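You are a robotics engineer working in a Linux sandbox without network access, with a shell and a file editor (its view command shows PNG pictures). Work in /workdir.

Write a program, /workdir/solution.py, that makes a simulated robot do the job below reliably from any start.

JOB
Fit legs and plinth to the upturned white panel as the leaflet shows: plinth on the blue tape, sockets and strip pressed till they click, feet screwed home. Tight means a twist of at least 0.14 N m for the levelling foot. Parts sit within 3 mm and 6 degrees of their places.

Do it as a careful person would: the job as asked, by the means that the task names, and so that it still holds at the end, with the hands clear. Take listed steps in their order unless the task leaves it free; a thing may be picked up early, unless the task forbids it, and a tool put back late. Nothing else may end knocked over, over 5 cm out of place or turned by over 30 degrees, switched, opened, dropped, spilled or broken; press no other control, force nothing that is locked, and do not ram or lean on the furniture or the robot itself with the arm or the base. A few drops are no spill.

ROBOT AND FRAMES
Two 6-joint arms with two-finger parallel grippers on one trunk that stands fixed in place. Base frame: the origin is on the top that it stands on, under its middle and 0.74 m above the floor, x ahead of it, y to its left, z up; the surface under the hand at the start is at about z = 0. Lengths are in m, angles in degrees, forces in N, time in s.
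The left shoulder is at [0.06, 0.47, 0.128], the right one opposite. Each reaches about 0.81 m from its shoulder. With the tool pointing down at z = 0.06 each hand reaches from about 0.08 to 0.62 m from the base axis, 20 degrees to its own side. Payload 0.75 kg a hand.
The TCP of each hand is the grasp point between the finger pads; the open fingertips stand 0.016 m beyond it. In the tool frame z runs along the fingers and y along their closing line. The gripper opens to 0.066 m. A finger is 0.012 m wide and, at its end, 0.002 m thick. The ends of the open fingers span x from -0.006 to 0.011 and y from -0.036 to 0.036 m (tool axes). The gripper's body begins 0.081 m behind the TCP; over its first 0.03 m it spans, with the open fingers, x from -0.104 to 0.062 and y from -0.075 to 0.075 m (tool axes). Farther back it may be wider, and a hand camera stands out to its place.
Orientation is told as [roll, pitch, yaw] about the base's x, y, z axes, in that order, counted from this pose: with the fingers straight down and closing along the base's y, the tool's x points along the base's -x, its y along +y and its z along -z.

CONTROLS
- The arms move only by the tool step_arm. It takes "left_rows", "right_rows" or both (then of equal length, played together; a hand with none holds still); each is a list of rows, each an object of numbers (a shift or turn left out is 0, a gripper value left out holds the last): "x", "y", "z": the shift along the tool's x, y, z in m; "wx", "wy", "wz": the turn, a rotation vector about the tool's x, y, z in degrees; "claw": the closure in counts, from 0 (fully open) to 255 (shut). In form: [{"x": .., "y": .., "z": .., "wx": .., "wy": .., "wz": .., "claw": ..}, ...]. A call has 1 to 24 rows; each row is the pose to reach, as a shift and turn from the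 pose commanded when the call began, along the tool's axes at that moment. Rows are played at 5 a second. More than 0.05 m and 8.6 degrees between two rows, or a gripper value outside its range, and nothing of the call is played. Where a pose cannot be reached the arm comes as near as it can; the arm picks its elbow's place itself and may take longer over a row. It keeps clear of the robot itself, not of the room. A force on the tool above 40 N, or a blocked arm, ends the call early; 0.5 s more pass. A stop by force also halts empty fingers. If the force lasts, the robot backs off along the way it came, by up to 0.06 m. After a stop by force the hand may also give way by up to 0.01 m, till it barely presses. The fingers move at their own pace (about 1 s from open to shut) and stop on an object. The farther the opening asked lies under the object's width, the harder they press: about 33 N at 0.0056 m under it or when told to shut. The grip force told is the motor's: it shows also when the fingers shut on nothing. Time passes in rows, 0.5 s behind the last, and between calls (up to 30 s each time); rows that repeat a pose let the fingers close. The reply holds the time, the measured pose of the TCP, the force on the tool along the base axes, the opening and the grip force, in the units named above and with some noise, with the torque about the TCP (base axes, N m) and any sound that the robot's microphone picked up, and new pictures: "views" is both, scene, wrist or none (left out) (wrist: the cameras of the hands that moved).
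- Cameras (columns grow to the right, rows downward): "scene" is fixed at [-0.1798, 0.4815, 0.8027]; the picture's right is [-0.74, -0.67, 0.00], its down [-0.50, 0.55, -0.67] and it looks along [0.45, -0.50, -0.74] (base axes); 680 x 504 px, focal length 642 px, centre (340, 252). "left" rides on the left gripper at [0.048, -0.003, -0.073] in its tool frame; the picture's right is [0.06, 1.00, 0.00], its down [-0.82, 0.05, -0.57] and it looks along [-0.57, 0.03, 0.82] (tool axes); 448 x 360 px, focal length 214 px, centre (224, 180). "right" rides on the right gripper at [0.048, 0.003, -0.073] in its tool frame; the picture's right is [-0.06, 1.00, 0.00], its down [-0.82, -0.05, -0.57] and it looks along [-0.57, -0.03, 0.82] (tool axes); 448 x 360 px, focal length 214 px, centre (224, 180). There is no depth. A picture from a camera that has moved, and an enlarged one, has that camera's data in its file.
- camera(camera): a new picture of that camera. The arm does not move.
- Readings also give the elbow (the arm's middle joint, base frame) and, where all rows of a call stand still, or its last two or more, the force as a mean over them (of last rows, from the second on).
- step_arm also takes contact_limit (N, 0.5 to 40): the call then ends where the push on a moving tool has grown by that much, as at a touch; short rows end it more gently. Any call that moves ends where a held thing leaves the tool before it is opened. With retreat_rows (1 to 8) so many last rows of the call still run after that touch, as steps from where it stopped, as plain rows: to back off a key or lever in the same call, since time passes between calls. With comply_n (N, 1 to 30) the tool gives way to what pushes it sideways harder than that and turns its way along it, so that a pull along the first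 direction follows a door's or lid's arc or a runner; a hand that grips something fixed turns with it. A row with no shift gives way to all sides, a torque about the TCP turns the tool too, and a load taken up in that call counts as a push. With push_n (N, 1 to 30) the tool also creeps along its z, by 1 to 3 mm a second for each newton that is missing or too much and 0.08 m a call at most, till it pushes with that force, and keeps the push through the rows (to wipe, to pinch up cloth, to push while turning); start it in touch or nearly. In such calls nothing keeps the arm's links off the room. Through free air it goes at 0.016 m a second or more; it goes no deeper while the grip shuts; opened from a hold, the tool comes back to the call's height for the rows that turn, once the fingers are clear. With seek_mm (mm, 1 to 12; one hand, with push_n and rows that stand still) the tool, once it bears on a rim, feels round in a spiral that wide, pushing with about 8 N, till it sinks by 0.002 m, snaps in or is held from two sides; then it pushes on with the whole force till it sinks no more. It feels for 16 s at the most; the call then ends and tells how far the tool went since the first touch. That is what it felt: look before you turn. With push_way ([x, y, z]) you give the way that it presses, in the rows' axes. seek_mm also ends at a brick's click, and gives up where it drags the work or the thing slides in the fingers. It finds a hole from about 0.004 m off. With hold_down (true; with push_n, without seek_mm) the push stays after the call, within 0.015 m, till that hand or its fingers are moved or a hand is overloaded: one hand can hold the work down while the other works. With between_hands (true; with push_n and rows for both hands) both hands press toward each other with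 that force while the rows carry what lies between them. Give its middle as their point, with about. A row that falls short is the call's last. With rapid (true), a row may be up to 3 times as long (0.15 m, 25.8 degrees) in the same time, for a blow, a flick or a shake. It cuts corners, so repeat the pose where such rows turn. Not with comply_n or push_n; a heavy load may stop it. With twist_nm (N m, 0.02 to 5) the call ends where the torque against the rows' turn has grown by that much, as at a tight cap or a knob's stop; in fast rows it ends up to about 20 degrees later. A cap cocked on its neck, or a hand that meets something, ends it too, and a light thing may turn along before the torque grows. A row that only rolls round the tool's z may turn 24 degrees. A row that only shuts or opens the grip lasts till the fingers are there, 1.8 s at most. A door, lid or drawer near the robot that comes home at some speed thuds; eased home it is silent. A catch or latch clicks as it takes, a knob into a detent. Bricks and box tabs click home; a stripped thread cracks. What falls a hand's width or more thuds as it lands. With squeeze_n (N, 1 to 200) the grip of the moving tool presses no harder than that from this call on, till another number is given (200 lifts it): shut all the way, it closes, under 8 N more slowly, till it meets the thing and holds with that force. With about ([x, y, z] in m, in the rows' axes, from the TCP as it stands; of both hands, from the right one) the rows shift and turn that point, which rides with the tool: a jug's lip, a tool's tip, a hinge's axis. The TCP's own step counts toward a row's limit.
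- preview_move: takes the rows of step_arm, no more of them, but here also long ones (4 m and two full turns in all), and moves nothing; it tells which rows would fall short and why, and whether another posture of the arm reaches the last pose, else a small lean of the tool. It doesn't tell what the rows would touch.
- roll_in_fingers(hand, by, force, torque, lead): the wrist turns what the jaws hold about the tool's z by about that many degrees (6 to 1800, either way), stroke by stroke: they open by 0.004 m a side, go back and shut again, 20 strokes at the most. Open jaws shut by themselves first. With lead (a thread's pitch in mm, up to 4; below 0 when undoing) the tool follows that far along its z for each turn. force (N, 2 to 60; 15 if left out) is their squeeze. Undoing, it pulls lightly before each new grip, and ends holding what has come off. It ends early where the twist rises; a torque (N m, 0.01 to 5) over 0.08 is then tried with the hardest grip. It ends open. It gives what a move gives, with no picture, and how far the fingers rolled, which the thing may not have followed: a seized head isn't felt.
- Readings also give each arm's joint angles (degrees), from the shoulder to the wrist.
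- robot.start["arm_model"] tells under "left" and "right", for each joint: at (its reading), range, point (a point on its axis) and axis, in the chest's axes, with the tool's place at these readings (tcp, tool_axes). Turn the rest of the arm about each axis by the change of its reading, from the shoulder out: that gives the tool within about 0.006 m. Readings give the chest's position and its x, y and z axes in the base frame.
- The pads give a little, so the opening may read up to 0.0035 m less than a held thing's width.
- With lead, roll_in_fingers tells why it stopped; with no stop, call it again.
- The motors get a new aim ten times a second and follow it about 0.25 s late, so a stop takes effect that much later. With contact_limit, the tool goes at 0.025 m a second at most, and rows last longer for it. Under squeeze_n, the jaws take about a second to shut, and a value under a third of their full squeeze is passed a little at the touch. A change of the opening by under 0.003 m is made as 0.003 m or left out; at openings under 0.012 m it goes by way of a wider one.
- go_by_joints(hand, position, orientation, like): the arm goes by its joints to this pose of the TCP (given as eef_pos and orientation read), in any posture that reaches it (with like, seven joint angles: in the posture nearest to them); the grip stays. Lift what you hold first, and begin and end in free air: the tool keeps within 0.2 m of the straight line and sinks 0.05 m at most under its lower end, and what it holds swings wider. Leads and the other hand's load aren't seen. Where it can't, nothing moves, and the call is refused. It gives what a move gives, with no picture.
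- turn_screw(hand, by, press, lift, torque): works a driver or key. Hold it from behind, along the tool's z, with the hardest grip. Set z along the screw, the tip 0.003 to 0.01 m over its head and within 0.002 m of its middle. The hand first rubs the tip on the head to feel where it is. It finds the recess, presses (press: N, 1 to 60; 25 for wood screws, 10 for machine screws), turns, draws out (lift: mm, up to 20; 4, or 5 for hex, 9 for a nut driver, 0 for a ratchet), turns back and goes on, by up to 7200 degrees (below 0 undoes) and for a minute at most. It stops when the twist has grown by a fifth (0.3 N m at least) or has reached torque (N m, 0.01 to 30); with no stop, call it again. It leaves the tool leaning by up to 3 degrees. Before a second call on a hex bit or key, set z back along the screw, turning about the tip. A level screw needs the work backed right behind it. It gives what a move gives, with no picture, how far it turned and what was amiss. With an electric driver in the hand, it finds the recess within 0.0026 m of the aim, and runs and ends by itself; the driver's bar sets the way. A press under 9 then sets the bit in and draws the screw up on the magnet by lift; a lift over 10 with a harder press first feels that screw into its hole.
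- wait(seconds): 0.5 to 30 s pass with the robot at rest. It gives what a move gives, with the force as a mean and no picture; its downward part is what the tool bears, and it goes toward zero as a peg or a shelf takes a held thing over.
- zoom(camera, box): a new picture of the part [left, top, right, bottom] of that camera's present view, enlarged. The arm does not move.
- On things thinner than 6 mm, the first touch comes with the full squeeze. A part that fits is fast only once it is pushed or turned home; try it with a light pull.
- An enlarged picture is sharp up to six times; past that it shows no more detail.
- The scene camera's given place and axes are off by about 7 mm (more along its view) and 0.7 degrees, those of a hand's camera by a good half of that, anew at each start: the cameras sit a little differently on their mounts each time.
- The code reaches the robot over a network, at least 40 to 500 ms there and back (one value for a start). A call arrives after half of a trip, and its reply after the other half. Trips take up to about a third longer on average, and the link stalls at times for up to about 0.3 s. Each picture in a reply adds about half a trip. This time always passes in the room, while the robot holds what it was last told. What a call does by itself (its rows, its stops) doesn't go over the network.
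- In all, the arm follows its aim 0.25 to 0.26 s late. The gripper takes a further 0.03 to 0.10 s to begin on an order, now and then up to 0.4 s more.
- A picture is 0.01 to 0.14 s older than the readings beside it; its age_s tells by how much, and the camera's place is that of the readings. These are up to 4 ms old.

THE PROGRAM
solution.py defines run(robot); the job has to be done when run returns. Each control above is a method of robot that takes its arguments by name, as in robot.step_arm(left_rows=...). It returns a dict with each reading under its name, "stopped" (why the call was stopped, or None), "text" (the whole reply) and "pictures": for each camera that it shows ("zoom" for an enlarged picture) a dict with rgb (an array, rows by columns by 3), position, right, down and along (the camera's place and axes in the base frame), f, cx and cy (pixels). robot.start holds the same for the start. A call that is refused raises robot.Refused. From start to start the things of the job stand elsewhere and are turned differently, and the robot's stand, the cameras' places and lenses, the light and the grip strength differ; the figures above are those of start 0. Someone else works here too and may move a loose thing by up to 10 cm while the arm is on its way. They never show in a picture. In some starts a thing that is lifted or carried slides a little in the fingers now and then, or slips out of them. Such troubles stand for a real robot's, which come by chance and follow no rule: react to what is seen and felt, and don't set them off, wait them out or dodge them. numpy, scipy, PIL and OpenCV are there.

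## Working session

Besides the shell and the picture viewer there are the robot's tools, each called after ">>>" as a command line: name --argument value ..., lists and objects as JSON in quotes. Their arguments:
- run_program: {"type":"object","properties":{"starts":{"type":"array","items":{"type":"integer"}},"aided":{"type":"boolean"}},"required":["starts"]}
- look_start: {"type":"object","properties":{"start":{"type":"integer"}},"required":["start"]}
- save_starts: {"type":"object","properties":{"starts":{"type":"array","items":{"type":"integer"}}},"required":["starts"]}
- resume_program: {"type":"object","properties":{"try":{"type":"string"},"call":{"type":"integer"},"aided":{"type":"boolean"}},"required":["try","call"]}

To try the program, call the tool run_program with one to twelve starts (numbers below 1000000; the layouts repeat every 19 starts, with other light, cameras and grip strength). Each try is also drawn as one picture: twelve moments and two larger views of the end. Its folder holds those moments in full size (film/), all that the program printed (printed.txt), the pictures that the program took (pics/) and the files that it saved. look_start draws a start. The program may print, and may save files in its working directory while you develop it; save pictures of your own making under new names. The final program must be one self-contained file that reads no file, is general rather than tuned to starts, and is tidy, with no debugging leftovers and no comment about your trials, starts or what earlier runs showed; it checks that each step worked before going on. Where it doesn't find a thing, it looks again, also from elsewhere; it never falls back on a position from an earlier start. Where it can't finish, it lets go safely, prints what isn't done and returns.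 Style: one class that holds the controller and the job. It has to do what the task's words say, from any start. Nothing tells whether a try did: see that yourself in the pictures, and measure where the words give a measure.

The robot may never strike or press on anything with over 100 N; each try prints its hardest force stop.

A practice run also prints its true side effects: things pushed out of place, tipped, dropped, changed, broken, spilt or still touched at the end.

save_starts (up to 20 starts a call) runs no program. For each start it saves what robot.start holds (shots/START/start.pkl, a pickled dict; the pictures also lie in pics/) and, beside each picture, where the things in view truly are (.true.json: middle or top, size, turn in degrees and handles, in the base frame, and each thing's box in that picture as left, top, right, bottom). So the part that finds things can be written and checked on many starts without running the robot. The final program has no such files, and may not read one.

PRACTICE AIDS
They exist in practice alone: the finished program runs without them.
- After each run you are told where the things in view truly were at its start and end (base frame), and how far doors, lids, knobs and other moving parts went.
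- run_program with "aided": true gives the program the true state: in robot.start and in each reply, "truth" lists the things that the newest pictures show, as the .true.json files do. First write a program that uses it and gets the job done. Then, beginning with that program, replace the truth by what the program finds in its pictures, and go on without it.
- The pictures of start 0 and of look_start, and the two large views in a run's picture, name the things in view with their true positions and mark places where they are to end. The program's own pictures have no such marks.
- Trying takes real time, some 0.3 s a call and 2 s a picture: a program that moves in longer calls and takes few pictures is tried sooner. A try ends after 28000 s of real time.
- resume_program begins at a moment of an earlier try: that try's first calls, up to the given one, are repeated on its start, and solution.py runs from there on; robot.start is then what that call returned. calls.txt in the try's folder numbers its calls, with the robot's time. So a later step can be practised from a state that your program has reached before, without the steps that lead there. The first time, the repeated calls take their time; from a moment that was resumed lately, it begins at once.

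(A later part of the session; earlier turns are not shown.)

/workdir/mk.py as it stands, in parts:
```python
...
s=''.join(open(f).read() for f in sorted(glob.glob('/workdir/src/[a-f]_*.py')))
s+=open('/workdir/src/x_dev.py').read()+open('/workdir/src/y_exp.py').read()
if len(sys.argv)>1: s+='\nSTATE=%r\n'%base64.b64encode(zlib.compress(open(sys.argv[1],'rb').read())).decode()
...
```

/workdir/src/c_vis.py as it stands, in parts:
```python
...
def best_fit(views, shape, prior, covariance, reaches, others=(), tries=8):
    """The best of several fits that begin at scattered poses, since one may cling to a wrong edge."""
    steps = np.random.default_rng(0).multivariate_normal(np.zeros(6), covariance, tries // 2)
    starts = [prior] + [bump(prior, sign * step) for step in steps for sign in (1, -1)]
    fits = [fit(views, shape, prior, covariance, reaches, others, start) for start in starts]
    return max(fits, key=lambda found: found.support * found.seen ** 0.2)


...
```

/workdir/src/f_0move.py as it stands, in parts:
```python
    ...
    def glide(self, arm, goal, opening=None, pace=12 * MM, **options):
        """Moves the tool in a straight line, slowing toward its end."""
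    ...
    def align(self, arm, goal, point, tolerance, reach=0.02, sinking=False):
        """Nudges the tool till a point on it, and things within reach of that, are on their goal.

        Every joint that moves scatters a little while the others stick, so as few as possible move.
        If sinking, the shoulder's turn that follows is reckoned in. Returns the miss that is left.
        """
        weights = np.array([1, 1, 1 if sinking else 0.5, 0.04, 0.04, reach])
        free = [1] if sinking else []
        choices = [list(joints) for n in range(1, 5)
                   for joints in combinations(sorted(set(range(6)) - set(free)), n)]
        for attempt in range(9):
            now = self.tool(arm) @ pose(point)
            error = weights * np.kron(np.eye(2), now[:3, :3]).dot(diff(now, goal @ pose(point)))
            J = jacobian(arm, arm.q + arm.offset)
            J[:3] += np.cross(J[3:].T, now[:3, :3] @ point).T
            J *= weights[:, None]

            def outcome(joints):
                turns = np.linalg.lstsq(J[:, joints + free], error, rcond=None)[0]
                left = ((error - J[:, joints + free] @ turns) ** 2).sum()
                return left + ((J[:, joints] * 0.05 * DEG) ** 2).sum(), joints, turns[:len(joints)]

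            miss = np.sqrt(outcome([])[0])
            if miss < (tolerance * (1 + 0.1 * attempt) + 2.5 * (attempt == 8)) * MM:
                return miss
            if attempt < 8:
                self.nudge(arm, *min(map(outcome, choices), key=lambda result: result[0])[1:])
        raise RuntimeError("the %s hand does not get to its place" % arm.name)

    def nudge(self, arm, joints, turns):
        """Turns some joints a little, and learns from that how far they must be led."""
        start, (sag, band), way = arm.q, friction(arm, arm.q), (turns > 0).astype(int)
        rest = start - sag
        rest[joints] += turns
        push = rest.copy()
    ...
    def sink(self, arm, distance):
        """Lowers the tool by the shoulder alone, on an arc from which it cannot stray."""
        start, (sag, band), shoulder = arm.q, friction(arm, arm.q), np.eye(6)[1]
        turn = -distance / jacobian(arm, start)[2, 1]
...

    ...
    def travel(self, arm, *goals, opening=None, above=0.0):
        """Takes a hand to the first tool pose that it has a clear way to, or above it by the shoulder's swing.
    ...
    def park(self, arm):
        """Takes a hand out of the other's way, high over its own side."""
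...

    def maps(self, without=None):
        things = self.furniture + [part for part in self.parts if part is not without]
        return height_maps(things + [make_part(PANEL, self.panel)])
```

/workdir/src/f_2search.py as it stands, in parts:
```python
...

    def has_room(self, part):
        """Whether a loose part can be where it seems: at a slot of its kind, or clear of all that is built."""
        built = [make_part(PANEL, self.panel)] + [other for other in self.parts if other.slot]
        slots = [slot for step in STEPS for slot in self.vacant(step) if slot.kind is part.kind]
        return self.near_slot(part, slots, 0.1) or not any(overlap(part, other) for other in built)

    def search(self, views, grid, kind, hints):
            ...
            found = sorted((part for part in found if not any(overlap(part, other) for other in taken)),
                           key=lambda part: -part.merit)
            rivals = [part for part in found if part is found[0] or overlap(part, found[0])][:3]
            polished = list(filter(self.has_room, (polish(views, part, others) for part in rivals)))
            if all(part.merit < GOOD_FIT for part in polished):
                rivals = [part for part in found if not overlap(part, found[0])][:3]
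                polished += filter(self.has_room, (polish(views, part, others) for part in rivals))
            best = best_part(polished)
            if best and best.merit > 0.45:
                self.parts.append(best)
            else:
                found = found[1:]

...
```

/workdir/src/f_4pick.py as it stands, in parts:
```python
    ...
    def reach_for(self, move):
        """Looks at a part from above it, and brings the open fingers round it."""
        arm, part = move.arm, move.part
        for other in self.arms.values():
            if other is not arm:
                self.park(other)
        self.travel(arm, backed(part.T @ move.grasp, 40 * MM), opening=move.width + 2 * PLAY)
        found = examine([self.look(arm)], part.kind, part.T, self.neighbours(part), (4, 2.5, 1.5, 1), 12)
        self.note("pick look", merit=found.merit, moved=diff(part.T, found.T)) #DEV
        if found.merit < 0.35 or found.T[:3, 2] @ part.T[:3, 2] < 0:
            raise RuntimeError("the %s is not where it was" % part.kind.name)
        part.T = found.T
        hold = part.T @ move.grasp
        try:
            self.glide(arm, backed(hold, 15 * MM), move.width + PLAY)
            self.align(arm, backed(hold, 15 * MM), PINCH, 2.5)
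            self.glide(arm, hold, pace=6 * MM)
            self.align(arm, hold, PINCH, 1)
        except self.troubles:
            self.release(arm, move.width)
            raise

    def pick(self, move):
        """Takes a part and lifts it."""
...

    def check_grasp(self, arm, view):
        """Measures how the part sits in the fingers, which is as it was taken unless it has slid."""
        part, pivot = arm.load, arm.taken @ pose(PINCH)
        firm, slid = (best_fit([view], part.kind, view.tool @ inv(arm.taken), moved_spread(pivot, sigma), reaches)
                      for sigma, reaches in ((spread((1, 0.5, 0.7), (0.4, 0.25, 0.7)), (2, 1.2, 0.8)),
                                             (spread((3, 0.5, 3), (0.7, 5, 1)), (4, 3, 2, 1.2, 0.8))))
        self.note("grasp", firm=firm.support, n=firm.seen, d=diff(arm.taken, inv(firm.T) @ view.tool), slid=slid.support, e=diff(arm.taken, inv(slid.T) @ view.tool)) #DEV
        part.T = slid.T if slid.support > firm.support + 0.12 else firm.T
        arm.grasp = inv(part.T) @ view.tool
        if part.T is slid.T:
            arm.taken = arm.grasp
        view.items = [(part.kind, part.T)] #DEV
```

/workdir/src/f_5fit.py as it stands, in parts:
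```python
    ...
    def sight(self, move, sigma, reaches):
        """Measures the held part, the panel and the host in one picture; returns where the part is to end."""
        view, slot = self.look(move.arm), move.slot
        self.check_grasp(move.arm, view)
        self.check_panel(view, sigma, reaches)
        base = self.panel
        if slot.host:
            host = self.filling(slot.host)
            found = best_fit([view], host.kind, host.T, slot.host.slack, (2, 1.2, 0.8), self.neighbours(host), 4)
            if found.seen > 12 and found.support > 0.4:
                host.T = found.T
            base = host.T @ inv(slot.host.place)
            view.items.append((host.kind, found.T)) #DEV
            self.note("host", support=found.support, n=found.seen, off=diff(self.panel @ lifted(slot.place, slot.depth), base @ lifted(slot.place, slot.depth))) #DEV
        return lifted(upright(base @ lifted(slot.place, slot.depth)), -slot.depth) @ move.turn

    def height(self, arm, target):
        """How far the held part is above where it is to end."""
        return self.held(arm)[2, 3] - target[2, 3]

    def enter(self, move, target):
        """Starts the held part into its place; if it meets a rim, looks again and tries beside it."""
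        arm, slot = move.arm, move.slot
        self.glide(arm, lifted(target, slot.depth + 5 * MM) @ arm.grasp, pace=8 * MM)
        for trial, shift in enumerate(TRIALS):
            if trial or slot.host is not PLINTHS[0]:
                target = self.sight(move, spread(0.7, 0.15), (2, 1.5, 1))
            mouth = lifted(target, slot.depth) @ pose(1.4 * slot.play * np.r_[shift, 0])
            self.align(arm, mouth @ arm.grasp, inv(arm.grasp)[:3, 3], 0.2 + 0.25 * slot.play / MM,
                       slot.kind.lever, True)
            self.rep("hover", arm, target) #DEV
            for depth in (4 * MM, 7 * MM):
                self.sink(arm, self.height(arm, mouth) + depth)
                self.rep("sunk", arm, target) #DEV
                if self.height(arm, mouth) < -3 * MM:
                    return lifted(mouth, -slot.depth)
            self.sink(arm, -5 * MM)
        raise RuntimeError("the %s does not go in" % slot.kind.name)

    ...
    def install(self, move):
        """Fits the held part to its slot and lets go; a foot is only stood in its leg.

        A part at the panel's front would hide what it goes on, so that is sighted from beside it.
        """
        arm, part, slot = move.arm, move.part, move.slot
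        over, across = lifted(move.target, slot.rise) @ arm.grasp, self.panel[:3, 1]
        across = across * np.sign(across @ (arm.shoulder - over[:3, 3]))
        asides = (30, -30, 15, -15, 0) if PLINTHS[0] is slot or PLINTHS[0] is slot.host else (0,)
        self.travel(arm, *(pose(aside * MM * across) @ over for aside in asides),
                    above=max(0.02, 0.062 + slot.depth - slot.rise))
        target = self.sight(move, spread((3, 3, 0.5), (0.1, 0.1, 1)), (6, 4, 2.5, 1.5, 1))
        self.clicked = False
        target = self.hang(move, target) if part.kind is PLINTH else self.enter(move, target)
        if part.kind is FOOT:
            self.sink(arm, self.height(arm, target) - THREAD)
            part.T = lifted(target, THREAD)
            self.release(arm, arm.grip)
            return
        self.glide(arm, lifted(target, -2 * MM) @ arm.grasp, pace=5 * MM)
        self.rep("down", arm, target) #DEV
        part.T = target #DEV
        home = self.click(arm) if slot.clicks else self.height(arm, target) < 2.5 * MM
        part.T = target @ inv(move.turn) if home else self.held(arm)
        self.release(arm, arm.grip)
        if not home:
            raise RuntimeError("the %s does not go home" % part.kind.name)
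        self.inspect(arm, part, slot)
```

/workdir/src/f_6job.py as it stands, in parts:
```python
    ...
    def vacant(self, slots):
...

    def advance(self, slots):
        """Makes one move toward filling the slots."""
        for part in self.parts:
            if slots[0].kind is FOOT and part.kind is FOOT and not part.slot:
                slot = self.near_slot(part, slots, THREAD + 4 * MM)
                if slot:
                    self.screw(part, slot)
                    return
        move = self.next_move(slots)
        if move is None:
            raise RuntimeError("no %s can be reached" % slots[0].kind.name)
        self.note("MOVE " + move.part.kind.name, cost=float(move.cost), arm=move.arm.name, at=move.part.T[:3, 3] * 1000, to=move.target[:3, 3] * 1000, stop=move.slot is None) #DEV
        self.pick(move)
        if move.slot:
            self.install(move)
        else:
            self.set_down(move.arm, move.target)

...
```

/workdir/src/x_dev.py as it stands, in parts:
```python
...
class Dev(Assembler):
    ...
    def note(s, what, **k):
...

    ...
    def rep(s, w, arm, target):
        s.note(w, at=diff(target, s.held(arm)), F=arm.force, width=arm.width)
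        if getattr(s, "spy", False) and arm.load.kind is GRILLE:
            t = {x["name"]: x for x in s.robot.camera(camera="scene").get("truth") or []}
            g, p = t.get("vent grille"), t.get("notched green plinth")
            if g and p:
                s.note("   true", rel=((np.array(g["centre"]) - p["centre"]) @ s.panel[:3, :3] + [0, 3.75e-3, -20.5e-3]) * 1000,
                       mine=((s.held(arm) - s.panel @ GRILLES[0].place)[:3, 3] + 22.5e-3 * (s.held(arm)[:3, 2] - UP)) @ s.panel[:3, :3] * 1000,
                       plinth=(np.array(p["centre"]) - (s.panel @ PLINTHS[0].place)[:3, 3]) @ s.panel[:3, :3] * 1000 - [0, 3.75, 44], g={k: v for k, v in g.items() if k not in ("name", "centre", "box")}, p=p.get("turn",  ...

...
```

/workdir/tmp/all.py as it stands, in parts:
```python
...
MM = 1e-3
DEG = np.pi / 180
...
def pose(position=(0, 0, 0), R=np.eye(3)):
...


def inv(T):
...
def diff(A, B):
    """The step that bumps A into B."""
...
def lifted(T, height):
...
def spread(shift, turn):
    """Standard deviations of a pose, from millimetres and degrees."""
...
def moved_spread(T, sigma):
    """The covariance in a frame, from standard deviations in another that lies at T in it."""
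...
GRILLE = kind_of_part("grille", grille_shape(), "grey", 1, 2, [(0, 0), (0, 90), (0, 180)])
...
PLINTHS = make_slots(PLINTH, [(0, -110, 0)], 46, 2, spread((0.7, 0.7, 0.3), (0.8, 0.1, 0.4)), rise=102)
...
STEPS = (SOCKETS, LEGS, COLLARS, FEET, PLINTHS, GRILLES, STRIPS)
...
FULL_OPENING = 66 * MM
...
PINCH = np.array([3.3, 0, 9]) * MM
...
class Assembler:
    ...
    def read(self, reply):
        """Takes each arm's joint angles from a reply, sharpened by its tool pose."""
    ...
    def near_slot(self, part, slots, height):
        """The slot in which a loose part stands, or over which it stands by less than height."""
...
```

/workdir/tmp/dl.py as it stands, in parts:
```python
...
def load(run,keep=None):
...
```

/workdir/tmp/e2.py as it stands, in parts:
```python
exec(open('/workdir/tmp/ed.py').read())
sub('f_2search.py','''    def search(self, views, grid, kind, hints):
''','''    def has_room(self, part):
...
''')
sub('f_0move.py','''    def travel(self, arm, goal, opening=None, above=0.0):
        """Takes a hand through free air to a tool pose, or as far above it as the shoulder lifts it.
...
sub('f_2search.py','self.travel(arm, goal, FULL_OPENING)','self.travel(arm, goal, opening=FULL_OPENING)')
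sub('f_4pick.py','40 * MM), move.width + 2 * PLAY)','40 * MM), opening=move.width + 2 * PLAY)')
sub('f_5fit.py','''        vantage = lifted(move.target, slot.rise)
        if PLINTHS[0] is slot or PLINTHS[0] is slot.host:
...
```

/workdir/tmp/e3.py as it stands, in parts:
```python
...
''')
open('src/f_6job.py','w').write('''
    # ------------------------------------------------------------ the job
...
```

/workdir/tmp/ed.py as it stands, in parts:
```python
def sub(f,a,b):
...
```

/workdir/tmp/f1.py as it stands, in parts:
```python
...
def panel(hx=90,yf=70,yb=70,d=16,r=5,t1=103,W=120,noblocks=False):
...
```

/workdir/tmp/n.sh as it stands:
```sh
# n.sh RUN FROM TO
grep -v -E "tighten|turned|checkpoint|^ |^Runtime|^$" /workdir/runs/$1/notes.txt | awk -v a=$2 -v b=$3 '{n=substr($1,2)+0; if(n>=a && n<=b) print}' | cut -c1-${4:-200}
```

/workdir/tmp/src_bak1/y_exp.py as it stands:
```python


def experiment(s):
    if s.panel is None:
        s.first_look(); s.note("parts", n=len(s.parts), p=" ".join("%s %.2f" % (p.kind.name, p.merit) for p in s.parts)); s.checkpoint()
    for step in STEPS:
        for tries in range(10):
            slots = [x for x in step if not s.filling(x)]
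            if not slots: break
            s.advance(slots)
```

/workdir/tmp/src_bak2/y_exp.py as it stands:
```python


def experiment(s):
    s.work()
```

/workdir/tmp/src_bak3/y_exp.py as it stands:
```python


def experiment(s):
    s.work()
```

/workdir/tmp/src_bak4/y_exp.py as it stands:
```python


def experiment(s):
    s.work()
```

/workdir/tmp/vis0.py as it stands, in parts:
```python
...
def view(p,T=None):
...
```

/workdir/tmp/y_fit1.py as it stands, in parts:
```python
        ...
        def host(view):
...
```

```bash
cd /workdir; for k in grille strip plinth; do echo $k; for d in runs/02[457]_*; do grep "review $k" $d/notes.txt | tail -1 | sed -E "s/.*support=([0-9.]+) n=([0-9]+).*/${d##*t}:\1(\2)/" | tr '\n' ' '; done; echo; done; for r in 27 32 30; do echo == $r; m=$(grep -m1 "SETBACK" runs/027_start$r/notes.txt | sed -E 's/^\[([0-9]+).*/\1/'); tmp/n.sh 027_start$r $((m-22)) $((m+60)) 170 | head -24; done
```

```text
grille
1:0.72(720) 17:0.46(574) 3:0.58(514) 5:0.65(878) 6:0.66(569) 7:0.6(509) 8:0.61(578) 9:0.63(729) 12:0.76(300) 14:0.65(621) 16:0.52(628) 18:0.65(956) 19:0.68(352) 21:0.67(471) 26:0.61(585) 29:0.72(381) 34:0.69(781) 22:0.68(506) 23:0.68(547) 24:0.71(520) 27:0.75(525) 28:0.65(568) 30:0.76(582) 32:0.67(532) 36:0.4(692) 
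strip
1:0.71(1533) 17:0.62(1587) 3:0.66(1515) 5:0.7(1569) 6:0.61(1528) 7:0.59(1893) 8:0.68(1584) 9:0.7(1621) 12:0.72(868) 14:0.65(1750) 16:0.63(1649) 18:0.69(1823) 19:0.67(1399) 21:0.59(1479) 26:0.67(1809) 29:0.72(1253) 34:0.65(1665) 22:0.69(1532) 23:0.7(1855) 24:0.71(1482) 27:0.68(1608) 28:0.69(1586) 30:0.75(1641) 32:0.64(1587) 36:0.64(1800) 
plinth
1:0.76(810) 17:0.63(1160) 3:0.6(1219) 5:0.64(1289) 6:0.64(1035) 7:0.62(1218) 8:0.62(1137) 9:0.64(1183) 12:0.68(528) 14:0.62(1140) 16:0.56(1159) 18:0.65(1170) 19:0.6(1005) 21:0.65(914) 26:0.61(1235) 29:0.66(812) 34:0.69(664) 22:0.63(1222) 23:0.67(1110) 24:0.62(1182) 27:0.66(1168) 28:0.64(1164) 30:0.76(631) 32:0.6(1159) 36:0.64(1525) 
== 27
[226 394s] down at=[ 0.6 -0.4 -0.9 -0.  -0.  -0.1] F=[ 6.2 -7.1  7. ] width=22.8
[229 0s] panel support=0.82 n=422 off=[-0.1  0.  -0.2 -0.   0.   0. ]
[229 0s] sits support=0.93 n=72 off=[-0.  -0.  -0.1  0.2  0.1  0.2]
[229 0s] MOVE leg cost=0.88 arm=right at=[ 313.6 -311.1   20.6] to=[ 393.3 -113.5   26. ] stop=False
[232 0s] pick look merit=1.03 moved=[-0.1 -0.6  1.4  0.   0.1  0.5]
[235 410s] gripped width=23.0 miss=[-0.1  0.8 -0.7 -0.1 -0.2  0. ]
[238 0s] grasp firm=0.76 n=63 d=[ 0.4 -0.6 -0.   0.   0.  -0. ] slid=0.84 e=[ 1.1 -0.7 -0.9  0.1 -0.5 -0.1]
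[238 0s] panel support=0.85 n=381 off=[-0.3  0.8 -0.1 -0.  -0.   0. ]
[240 0s] grasp firm=0.63 n=64 d=[ 0.3 -0.2 -0.   0.1  0.  -0. ] slid=0.79 e=[ 1.7 -0.7 -1.8  0.  -0.9  0. ]
[240 0s] panel support=0.82 n=282 off=[-0.1 -0.3  0.2 -0.  -0.   0. ]
[244 426s] align miss=0.5 nudges=4
[244 426s] hover at=[-0.6  0.3 17.   0.1  0.9  0.3] F=[-0.4  0.5  0.3] width=23.0
[245 428s] sunk at=[-0.7  0.9 16.5  0.3  1.1  0.3] F=[-1.7 -2.3 -1. ] width=23.0
[246 430s] down at=[ 2.5 -1.3 15.  -0.9 -1.1 -0.2] F=[-5.  -4.8 10.9] width=22.8
[248 434s] SETBACK why=Traceback (most recent call last):
[295 539s] track support=0.72 n=5128 off=[ 0.  -0.5  0.4 -0.  -0.  -0. ]
[295 539s] parts n=17 p=plinth 0.83 strip 0.85 grille 0.89 collar 0.93 collar 0.89 leg 0.90 foot 0.84 foot 0.82 foot 0.82 foot 0.80
[295 539s] MOVE leg cost=0.04 arm=right at=[ 393.1 -113.2   26. ] to=[ 393.4 -113.2   26. ] stop=False
[297 0s] pick look merit=1.02 moved=[-0.2  0.7 -0.3 -0.  -0.   1.2]
[300 580s] gripped width=22.8 miss=[-0.2 -0.7 -0.2  0.  -0.1  0. ]
[303 0s] grasp firm=0.93 n=62 d=[-1.1  0.4 -0.   0.1 -0.   0. ] slid=0.93 e=[-1.1  0.4  0.   0.3 -0.   0.1]
[303 0s] panel support=0.82 n=384 off=[ 0.2  0.1  0.3 -0.  -0.  -0. ]
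[305 0s] grasp firm=0.93 n=62 d=[-1.   0.3 -0.2  0.1 -0.1 -0. ] slid=0.95 e=[-1.   0.3 -0.2  0.4 -0.1 -0. ]
[305 0s] panel support=0.82 n=285 off=[ 0.3  0.3  0.3 -0.  -0.  -0. ]
== 32
[153 0s] pick look merit=0.86 moved=[ 0.4 -0.1  0.1  0.2 -0.1 -0.1]
[157 288s] gripped width=34.7 miss=[-0.1  0.7  0.1  0.   0.1  0.3]
[161 0s] grasp firm=0.84 n=125 d=[-0.  -0.2 -0.3 -0.   0.  -0.3] slid=0.85 e=[-0.1 -0.2 -0.2 -0.1  0.4 -0.3]
[161 0s] panel support=0.88 n=103 off=[ 0.2  0.  -0.   0.  -0.   0.1]
[163 0s] grasp firm=0.87 n=125 d=[-0.  -0.2 -0.3 -0.   0.  -0.2] slid=0.87 e=[-0.  -0.2 -0.2 -0.1  0.4 -0.3]
[163 0s] panel support=0.98 n=31 off=[-0.2 -0.3 -0.2 -0.   0.  -0. ]
[165 308s] align miss=0.28 nudges=2
[165 308s] hover at=[ 0.9 -0.6 14.8  0.  -0.7 -0.1] F=[ 0.4  1.1 -2.2] width=34.7
[166 311s] sunk at=[ 1.1 -0.6  8.7  0.2  0.   0.2] F=[2.4 2.8 0.6] width=34.7
[167 313s] sunk at=[-0.   0.3  2.4  0.6  0.6  0.1] F=[ 2.1  2.6 -1. ] width=34.7
[168 315s] down at=[ 0.8 -0.6  1.4 -0.3  0.   0. ] F=[-1.1  2.1  5.3] width=34.7
[169 316s] press 12 at=[ 0.3  3.3  0.7  1.6 -1.7 -1.8] F=[ 8.5  2.7 12.5] width=34.7
[170 317s] step_arm stop=None text=['heard: snap']
[170 317s] press 17 at=[-0.1  6.9 -0.2  2.8 -2.1 -2.4] F=[11.2  6.4 17.5] width=35.0
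[174 0s] panel support=0.28 n=216 off=[ 0.2 -0.6  0.   0.  -0.  -0.7]
[174 0s] SETBACK why=.advance(slots)
[222 441s] track support=0.52 n=7424 off=[ 0.5 -3.1  0.  -0.   0.  -1.8]
[222 441s] parts n=17 p=plinth 0.70 strip 0.76 grille 0.86 collar 0.92 collar 0.89 leg 0.89 leg 0.77 leg 0.76 leg 0.75 foot 0.85 foot 0.83 foot 0.83 foot 0.78
[222 441s] MOVE leg cost=0.51 arm=right at=[ 311.6 -233.4   21.8] to=[ 380.5 -135.2   26. ] stop=False
[224 0s] pick look merit=0.59 moved=[ 0.2  0.3 -0.2  0.   0.  -0.3]
[227 480s] gripped width=22.8 miss=[ 0.  -0.1 -0.5 -0.1 -0.2  0.1]
[230 0s] grasp firm=0.94 n=71 d=[ 0.1  0.7 -0.1  0.3  0.  -0.1] slid=0.94 e=[ 0.1  0.8 -0.1  0.5  0.  -0.1]
[230 0s] panel support=0.7 n=504 off=[-0.4 -1.4 -0.  -0.   0.   0. ]
[232 0s] grasp firm=0.93 n=72 d=[-0.   0.8  0.   0.2  0.  -0.1] slid=0.93 e=[-0.1  0.8  0.1  0.4  0.  -0.1]
== 30
[567 0s] grasp firm=0.96 n=34 d=[ 0.1  0.3  0.2  0.1  0.  -0. ] slid=0.97 e=[-0.1  0.2  0.5  0.2  0.3 -0. ]
[567 0s] panel support=0.72 n=57 off=[-0.9  0.3  0.1  0.  -0.   0. ]
[573 1011s] align miss=0.99 nudges=4
[574 1014s] hang at=[ 1.8 -4.6 31.4 -0.3 -0.2 -0. ] F=[-2.8  2.6 -3.6] width=15.6
[575 1016s] hang at=[ 0.9 -0.1 30.  -0.2 -0.2 -0.2] F=[ 1.4 -0.9 -2.3] width=15.6
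[576 1018s] hang at=[ 0.6  1.2  7.8 -0.3 -0.2 -0.1] F=[ 2.5 -3.6 -2.4] width=15.6
[577 1020s] down at=[ 0.1  1.  -0.2 -0.1  0.  -0.1] F=[-0.5  1.2 -1.5] width=15.6
[580 0s] panel support=0.64 n=8 off=[-0.1 -0.6 -0.   0.  -0.   0.1]
[580 0s] sits support=0.82 n=95 off=[ 0.5  1.8 -0.2 -0.2  0.  -0.2]
[580 0s] MOVE grille cost=0.87 arm=left at=[449.6 207.8  22.1] to=[287.1  88.6  60. ] stop=False
[582 0s] pick look merit=0.83 moved=[-0.3 -0.2 -0.7  0.1  0.1  0.2]
[586 1034s] gripped width=15.0 miss=[-0.1  0.2 -0.  -0.4  0.1  0.3]
[588 1038s] step_arm stop=stopped in row 5 (left hand): the held thing left the tool; the commanded pose is now the measured one text=['stopped in row 5 (left hand): the 
[589 1039s] SETBACK why=62 + slot.depth - slot.rise))
[636 1139s] track support=0.76 n=2879 off=[ 0.9  0.4  0.4 -0.1 -0.  -0.1]
[636 1139s] parts n=17 p=strip 0.83 grille 0.89
[636 1139s] MOVE grille cost=1.18 arm=left at=[438.  206.1  21.9] to=[286.3  88.3  60. ] stop=False
[638 0s] pick look merit=0.95 moved=[ 0.   0.1 -3.2 -0.  -0.  -0.1]
[641 1174s] gripped width=15.0 miss=[-0.1  0.2 -0.6  0.2  0.1  0.1]
[644 0s] grasp firm=0.78 n=85 d=[ 0.8  0.3  0.2  0.1 -0.  -0.1] slid=0.89 e=[1.  0.5 3.2 0.2 0.1 0. ]
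[644 0s] panel support=0.74 n=125 off=[-0.4  0.1  0.   0.  -0.  -0.2]
[644 0s] host support=0.89 n=28 off=[ 0.1  1.2 -0.2  0.2 -0.   0. ]
[647 1187s] align miss=0.42 nudges=2
[647 1187s] hover at=[ 0.3  0.1 49.   0.1 -0.2  0.1] F=[ 2.  -4.   0.8] width=15.0
```

```bash
cd /workdir; export OMP_NUM_THREADS=1 OPENBLAS_NUM_THREADS=1; cat > tmp/e1.py <<'E'
exec(open('tmp/ed.py').read())
sub('f_0move.py','''        If sinking, the shoulder's turn that follows is reckoned in. Returns the miss that is left.
''','''        If sinking, the point is kept a little above its goal, and the shoulder's turn that follows is reckoned in.
''')
sub('f_0move.py','''            if attempt < 8:
                self.nudge(arm, *min(map(outcome, choices), key=lambda result: result[0])[1:])
''','''            if attempt < 8:
                _, joints, turns = min(map(outcome, choices), key=lambda result: result[0])
                gap = J[2, joints] @ turns - error[2]
                if sinking and gap < 2 * MM:
                    self.sink(arm, gap - 4 * MM)
                self.nudge(arm, joints, turns)
                if sinking and gap > 16 * MM:
                    self.sink(arm, gap - 10 * MM)
''')
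sub('f_0move.py','''    def maps(self''','''    def make_way_for(self, arm):
        self.park(next(other for other in self.arms.values() if other is not arm))

    def maps(self''')
sub('f_4pick.py','''        for other in self.arms.values():
            if other is not arm:
                self.park(other)
''','''        self.make_way_for(arm)
''')
s=open('src/f_4pick.py').read(); a=s.index('    def check_grasp'); s=s[:a]+'''    def check_grasp(self, arm, view):
        """Measures how the part sits in the fingers, which is as it was taken unless it has tipped or slid."""
        def measure(shift, turn, reaches):
            covariance = moved_spread(arm.taken @ pose(PINCH), spread(shift, turn))
            return best_fit([view], arm.load.kind, view.tool @ inv(arm.taken), covariance, reaches)

        firm = measure((1, 0.5, 0.7), (0.4, 0.25, 0.7), (2, 1.2, 0.8))
        tipped = measure(0.5, (0.4, 5, 0.7), (4, 2, 1.2, 0.8))
        slid = measure((3, 0.5, 3), (0.7, 5, 1), (4, 3, 2, 1.2, 0.8))
        moved = slid if slid.support > tipped.support + 0.06 else tipped
        self.note("grasp", firm=firm.support, n=firm.seen, d=diff(arm.taken, inv(firm.T) @ view.tool), tipped=tipped.support, t=diff(arm.taken, inv(tipped.T) @ view.tool)[4] / DEG, slid=slid.support, e=diff(arm.taken, inv(slid.T) @ view.tool)) #DEV
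        if moved.support > firm.support + 0.12:
            arm.grasp = arm.taken = inv(moved.T) @ view.tool
        else:
            arm.grasp = inv(firm.T) @ view.tool
        arm.load.T = view.tool @ inv(arm.grasp)
        view.items = [(arm.load.kind, arm.load.T)] #DEV
'''
open('src/f_4pick.py','w').write(s)
sub('f_5fit.py','''        self.check_grasp(move.arm, view)
''','''        if move.arm.load:
            self.check_grasp(move.arm, view)
''')
sub('f_5fit.py','''    def height(self, arm, target):''','''    def approach(self, move, grasp):
        """Takes a hand over the slot and sights it, from beside it if a part there hides what it goes on."""
        arm, slot = move.arm, move.slot
        over, across = lifted(move.target, slot.rise) @ grasp, self.panel[:3, 1]
        across = across * np.sign(across @ (arm.shoulder - over[:3, 3]))
        asides = (30, -30, 15, -15, 0) if PLINTHS[0] is slot or PLINTHS[0] is slot.host else (0,)
        self.make_way_for(arm)
        self.travel(arm, *(pose(aside * MM * across) @ over for aside in asides),
                    opening=None if arm.load else FULL_OPENING, above=max(0.02, 0.062 + slot.depth - slot.rise))
        return self.sight(move, spread((3, 3, 0.5), (0.1, 0.1, 1)), (6, 4, 2.5, 1.5, 1))

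    def height(self, arm, target):''')
sub('f_5fit.py','''    def enter(self, move, target):''','''    def dips(self, arm, mouth):
        """Whether the held part sinks into a mouth.

        The grille tips in the fingers on a rim rather than stop, so it has to follow without any push.
        """
        def lag(depth):
            self.sink(arm, self.height(arm, mouth) + depth * MM)
            self.rep("sunk", arm, mouth) #DEV
            return self.height(arm, mouth) / MM + depth

        if arm.load.kind is GRILLE:
            return all(lag(depth) < 2 and arm.force[2] < 5 for depth in (4, 10))
        return any(depth - lag(depth) > 3 for depth in (4, 7))

    def enter(self, move, target):''')
sub('f_5fit.py','''            for depth in (4 * MM, 7 * MM):
                self.sink(arm, self.height(arm, mouth) + depth)
                self.rep("sunk", arm, target) #DEV
                if self.height(arm, mouth) < -3 * MM:
                    return lifted(mouth, -slot.depth)
            self.sink(arm, -5 * MM)
''','''            if self.dips(arm, mouth):
                return lifted(mouth, -slot.depth)
            self.sink(arm, self.height(arm, mouth) - 5 * MM)
''')
sub('f_5fit.py','''        """Fits the held part to its slot and lets go; a foot is only stood in its leg.

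        A part at the panel's front would hide what it goes on, so that is sighted from beside it.
        """
        arm, part, slot = move.arm, move.part, move.slot
        over, across = lifted(move.target, slot.rise) @ arm.grasp, self.panel[:3, 1]
        across = across * np.sign(across @ (arm.shoulder - over[:3, 3]))
        asides = (30, -30, 15, -15, 0) if PLINTHS[0] is slot or PLINTHS[0] is slot.host else (0,)
        self.travel(arm, *(pose(aside * MM * across) @ over for aside in asides),
                    above=max(0.02, 0.062 + slot.depth - slot.rise))
        target = self.sight(move, spread((3, 3, 0.5), (0.1, 0.1, 1)), (6, 4, 2.5, 1.5, 1))
''','''        """Fits the held part to its slot and lets go; a foot is only stood in its leg."""
        arm, part, slot = move.arm, move.part, move.slot
        target = self.approach(move, arm.grasp)
''')
sub('f_5fit.py','''        part.T = target #DEV
''','''        part.T = target #DEV
        if self.height(arm, target) > 9 * MM:
            self.glide(arm, lifted(target, slot.rise) @ arm.grasp, pace=6 * MM)
            raise RuntimeError("the %s sticks on its way in" % part.kind.name)
''')
sub('f_6job.py','''        self.pick(move)
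''','''        if move.slot and move.slot.host is PLINTHS[0]:
            self.approach(move, move.grasp)
        self.pick(move)
''')
sub('f_6job.py','''        """Makes one move toward filling the slots."""''','''        """Makes one move toward filling the slots; the plinth is sighted before what goes on it can hide it."""''')
sub('f_2search.py','''    def has_room(self, part):''','''    def at_slot(self, part):
        return self.near_slot(part, [slot for step in STEPS for slot in self.vacant(step) if slot.kind is part.kind], 0.1)

    def has_room(self, part):''')
sub('f_2search.py','''        slots = [slot for step in STEPS for slot in self.vacant(step) if slot.kind is part.kind]
        return self.near_slot(part, slots, 0.1) or not''','''        return self.at_slot(part) or not''')
sub('f_2search.py','''best.merit > 0.45:''','''best.merit > (0.6 if self.at_slot(best) else 0.45):''')
sub('f_5fit.py','''            view.items.append((host.kind, found.T)) #DEV''','''            view.items.append((host.kind, found.T)) #DEV
            self.note("hostraw", off=diff(self.panel @ slot.host.place, found.T)) #DEV''')
sub('x_dev.py',''', g={k: v for k, v in g.items() if k not in ("name", "centre", "box")}, p=p.get("turn", p.get("yaw")))''',''', tilt=g["tilt"], yaw=g["yaw"] - p["yaw"])''')
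E
python3 tmp/e1.py; python3 mk.py runs/027_start36/state_0608.pkl
```

```text
(no output)
```

>>> resume_program --try "027_start36" --call 608 --aided true

```text
start 36: the program ran to its end; ended at 1297 s after 71 calls; force stops 0; side effects: none; picture: runs/029_start36/film.png
truly, at the start (base frame, m): slim unit floor panel middle [0.348, -0.088, 0.009], turned -92.0 degrees; square leg middle [0.318, 0.125, 0.06], turned -90.0 degrees; square leg middle [0.315, -0.282, 0.06], turned -90.0 degrees; square leg middle [0.318, 0.209, 0.06], turned -90.0 degrees; square leg middle [0.315, -0.366, 0.06], turned -90.0 degrees; red plinth collar middle [0.458, -0.282, 0.031], turned -90.0 degrees; red plinth collar middle [0.458, -0.366, 0.031], turned -90.0 degrees; notched green plinth middle [0.35, -0.456, 0.066], turned 0.0 degrees; vent grille middle [0.463, 0.167, 0.045], turned -90.0 degrees; leg socket middle [0.248, 0.125, 0.031], turned -90.0 degrees; levelling foot middle [0.388, 0.125, 0.021], turned -90.0 degrees; leg socket middle [0.245, -0.282, 0.031], turned -90.0 degrees; levelling foot middle [0.385, -0.282, 0.021], turned -90.0 degrees; leg socket middle [0.27, 0.363, 0.024], turned 96.0 degrees; levelling foot middle [0.388, 0.209, 0.021], turned -90.0 degrees; leg socket middle [0.177, -0.375, 0.019], turned -115.0 degrees
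truly, at the end (base frame, m): slim unit floor panel middle [0.344, -0.088, 0.009], turned -92.0 degrees; square leg middle [0.271, -0.175, 0.064], turned -2.0 degrees; square leg middle [0.417, 0.0, 0.064], turned 178.0 degrees; square leg middle [0.412, -0.18, 0.064], turned -93.0 degrees; red plinth collar middle [0.265, -0.175, 0.055], turned -94.0 degrees; notched green plinth middle [0.238, -0.082, 0.062], turned -92.0 degrees; vent grille middle [0.234, -0.082, 0.083], turned -92.0 degrees; levelling foot middle [0.277, 0.005, 0.1], turned -136.0 degrees; leg socket middle [0.272, -0.176, 0.027], turned -92.0 degrees; levelling foot middle [0.412, -0.18, 0.1], turned -78.0 degrees; leg socket middle [0.417, 0.0, 0.027], turned -92.0 degrees; levelling foot middle [0.417, 0.0, 0.101], turned 36.0 degrees; leg socket middle [0.412, -0.18, 0.027], turned -93.0 degrees; levelling foot middle [0.271, -0.175, 0.1], turned -83.0 degrees; plinth sealing strip middle [0.353, 0.303, 0.041], turned 0.0 degrees; right leg parts board middle [0.35, -0.37, 0.018], turned -90.0 degrees
```

```bash
cd /workdir; cut -c1-220 runs/029_start36/notes.txt
```

```text
[608 1180s] MOVE grille cost=2.4 arm=left at=[470.9 163.2  22. ] to=[240.1 -86.3  60. ] stop=False
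[612 0s] panel support=0.63 n=180 off=[ 0.2 -0.1 -0.2 -0.   0.  -0.4]
[612 0s] hostraw off=[-0.1 -0.9 -0.1 -0.2  0.   0.3]
[612 0s] host support=0.88 n=140 off=[-0.  -0.5 -0.1 -0.2  0.   0.3]
[614 0s] pick look merit=0.93 moved=[ 0.4 -1.1 -0.6  0.1  0.2 -0. ]
[617 1202s] gripped width=14.9 miss=[ 0.7 -0.5 -0.6 -0.1  0.   0.2]
[620 0s] grasp firm=0.88 n=79 d=[ 0.3  0.4 -0.   0.   0.1  0.1] tipped=0.89 t=0.71 slid=0.88 e=[ 3.2  0.4 -1.9 -0.  -0.5  0.1]
[620 0s] panel support=0.65 n=145 off=[-0.7 -0.5 -0.1  0.   0.   0. ]
[620 0s] hostraw off=[ 0.  -0.8 -0.1 -0.4  0.   0.3]
[620 0s] host support=0.78 n=11 off=[-0.  -0.5 -0.1 -0.2  0.   0.3]
[630 1226s] align miss=0.49 nudges=9
[630 1226s] hover at=[-0.1 -0.4 50.2  0.2  0.4 -0.2] F=[ 2.1 -3.4  0.6] width=14.9
[631 1226s]    true rel=[-1.8 -0.3 50.5] mine=[-0.1 -0.  50. ] plinth=[ 0.1 -5.3  0. ] tilt=1 yaw=0.0
[632 1229s] sunk at=[ 0.2 -0.2 -1.2  0.4 -0.  -0.3] F=[ 3.1 -8.1  4.2] width=14.9
[633 1229s]    true rel=[-1.8 -0.3 45.5] mine=[-0.2 -0.2 44.6] plinth=[ 0.1 -5.3  0. ] tilt=1 yaw=0.0
[635 0s] grasp firm=0.82 n=79 d=[ 0.2  0.3 -0.3  0.1 -0.1  0.2] tipped=0.82 t=-0.61 slid=0.87 e=[ 3.6  0.5 -2.   0.2 -1.8 -0. ]
[635 0s] panel support=0.65 n=78 off=[-0.2  0.2 -0.3 -0.   0.  -0. ]
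[635 0s] hostraw off=[-0.1 -0.9 -0.1 -0.2  0.   0.3]
[635 0s] host support=0.0 n=0 off=[-0.  -0.5 -0.1 -0.2  0.   0.3]
[640 1240s] align miss=0.34 nudges=5
[640 1240s] hover at=[-0.1 -0.1 48.6  0.1  0.6 -0.1] F=[ 3.4 -8.7  2.5] width=14.9
[641 1240s]    true rel=[-2.8 -0.4 49.5] mine=[-0.2 -0.3 48.5] plinth=[ 0.3 -5.5  0. ] tilt=0 yaw=0.0
[642 1243s] sunk at=[ 1.1 -0.  -2.5  0.3  0.1 -0.2] F=[-1.4  2.7 -2.1] width=14.9
[643 1243s]    true rel=[-3.8 -0.4 44.5] mine=[-1.2 -0.4 43.4] plinth=[ 0.3 -5.5  0. ] tilt=2 yaw=0.0
[644 1246s] sunk at=[ 1.   0.2 -4.2  0.3 -0.  -0.3] F=[-3.8  8.8 -2.8] width=14.9
[645 1246s]    true rel=[-3.8 -0.4 42.5] mine=[-1.  -0.6 41.6] plinth=[ 0.3 -5.5  0. ] tilt=5 yaw=0.0
[647 0s] grasp firm=0.54 n=81 d=[-0.2 -0.1 -0.2  0.  -0.  -0.2] tipped=0.81 t=-4.69 slid=0.8 e=[ 1.2  0.4 -0.5  0.1 -4.3  0.1]
[647 0s] panel support=0.65 n=89 off=[-0.2  0.1 -0.1 -0.   0.   0. ]
[647 0s] hostraw off=[-0.1 -0.9 -0.1 -0.2  0.   0.3]
[647 0s] host support=0.0 n=0 off=[-0.  -0.5 -0.1 -0.2  0.   0.3]
[656 1264s] align miss=1.62 nudges=9
[656 1264s] hover at=[ 1.1  1.6 54.3 -0.7  0.7  0.3] F=[  4.1 -10.5   2.6] width=14.9
[657 1264s]    true rel=[-3.7 -2.4 55.5] mine=[-1.4 -2.4 54.2] plinth=[ 0.4 -5.6  0. ] tilt=1 yaw=1.0
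[658 1267s] sunk at=[ 2.4  0.3 -2.1 -0.4 -0.3  0.5] F=[-0.2  0.  -1.3] width=14.9
[659 1267s]    true rel=[-4.8 -1.5 44.5] mine=[-2.4 -1.8 43.8] plinth=[ 0.4 -5.6  0. ] tilt=2 yaw=1.0
[660 1270s] sunk at=[ 1.5  0.2 -4.3 -0.3 -0.3  0.5] F=[-1.9  2.8  1. ] width=14.9
[661 1270s]    true rel=[-3.8 -1.4 42.5] mine=[-1.4 -1.7 41.6] plinth=[ 0.4 -5.6  0. ] tilt=4 yaw=1.0
[663 0s] grasp firm=0.54 n=79 d=[ 0.  -0.1  0.1  0.1 -0.   0.4] tipped=0.82 t=-4.76 slid=0.79 e=[ 4.3  0.1 -1.8 -0.1 -5.  -0. ]
[663 0s] panel support=0.65 n=110 off=[-0.1  0.1 -0.2  0.   0.   0. ]
[663 0s] hostraw off=[-0.1 -0.9 -0.1 -0.2  0.   0.3]
[663 0s] host support=0.0 n=0 off=[-0.  -0.5 -0.1 -0.2  0.   0.3]
[669 1283s] align miss=0.33 nudges=6
[669 1283s] hover at=[-0.2 -1.1 51.1 -0.3  0.8 -0.1] F=[ 4.1 -6.8  2.2] width=14.9
[670 1283s]    true rel=[-1.9  0.7 52.5] mine=[-0.2  0.5 51. ] plinth=[ 0.5 -5.7  0. ] tilt=2 yaw=0.0
[671 1286s] sunk at=[ 0.7  0.5 -6.4  0.1 -0.2 -0.1] F=[ 2.3 -6.6  1.2] width=14.9
[672 1286s]    true rel=[-0.9  0.7 40.5] mine=[-0.7 -0.2 39.5] plinth=[-1.5 -5.8  0. ] tilt=0 yaw=0.0
[673 1288s] sunk at=[  2.    1.4 -10.2   0.3  -0.5  -0.1] F=[-2.4  3.6 -3.7] width=14.9
[674 1288s]    true rel=[-0.8 -0.3 37.5] mine=[-1.8 -1.  35.7] plinth=[-2.5 -5.8  0. ] tilt=0 yaw=0.0
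[675 1292s] down at=[ 1.   0.6 -0.7  0.1  0.1 -0.1] F=[ 0.3 -1.3  0. ] width=14.9
[676 1292s]    true rel=[0.1 0.8 0.5] mine=[-1.1 -0.2 -0.8] plinth=[-2.5 -5.8  0. ] tilt=1 yaw=0.0
[679 0s] panel support=0.61 n=109 off=[ 0.1  0.3 -0.2 -0.   0.   0.1]
[679 0s] sits support=0.88 n=107 off=[-0.1 -0.  -0.9  0.1 -0.4  0.2]
```

```bash
cd /workdir; ls; ls src tmp | head -100; wc -l src/*.py; cat src/y_exp.py
```

```text
mk.py
pics
runs
shots
solution.py
src
start0
tmp
src:
a_geo.py
b_parts.py
c_vis.py
d_arm.py
d_hand.py
e_class.py
f_0move.py
f_1cal.py
f_2search.py
f_3plan.py
f_4pick.py
f_5fit.py
f_6job.py
x_dev.py
y_exp.py

tmp:
a.png
a1.png
a13.png
a15.png
a2.png
all.py
b.png
bev.py
bev2.py
c.png
cal.py
cal1.pkl
cal11.pkl
cal13.pkl
cal14.pkl
cal17.pkl
cal18.pkl
cal2.pkl
cal4.pkl
dim.py
dl.py
e1.py
e2.py
e3.py
ed.py
ev.py
ev2.py
f1.py
f2.py
f3.py
grid.py
j.py
kd.pkl
kin1.py
kin2.py
lib.py
m0.png
m1.png
m2.png
m3.png
m4.png
mont.py
ms.py
n.sh
o1
o1.txt
o2
o2.txt
pf.py
pfit.py
plot.py
prep_016_start2.pkl
prep_021_start1.pkl
prep_021_start18.pkl
prep_021_start4.pkl
prep_023_start11.pkl
prep_023_start15.pkl
prep_023_start17.pkl
prep_023_start2.pkl
prep_023_start4.pkl
prep_023_start6.pkl
prep_1.pkl
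prep_11.pkl
prep_13.pkl
prep_14.pkl
prep_17.pkl
prep_18.pkl
prep_2.pkl
prep_4.pkl
r1.txt
r2.txt
src_bak1
src_bak2
src_bak3
src_bak4
t.py
t1.py
t10.py
t11.py
t12.py
t13.py
t14.py
  181 src/a_geo.py
  141 src/b_parts.py
  358 src/c_vis.py
   89 src/d_arm.py
  108 src/d_hand.py
   28 src/e_class.py
  190 src/f_0move.py
   98 src/f_1cal.py
  113 src/f_2search.py
   64 src/f_3plan.py
   89 src/f_4pick.py
  227 src/f_5fit.py
  120 src/f_6job.py
  109 src/x_dev.py
    5 src/y_exp.py
 1920 total


def experiment(s):
    s.spy = True
    s.advance(GRILLES)
```

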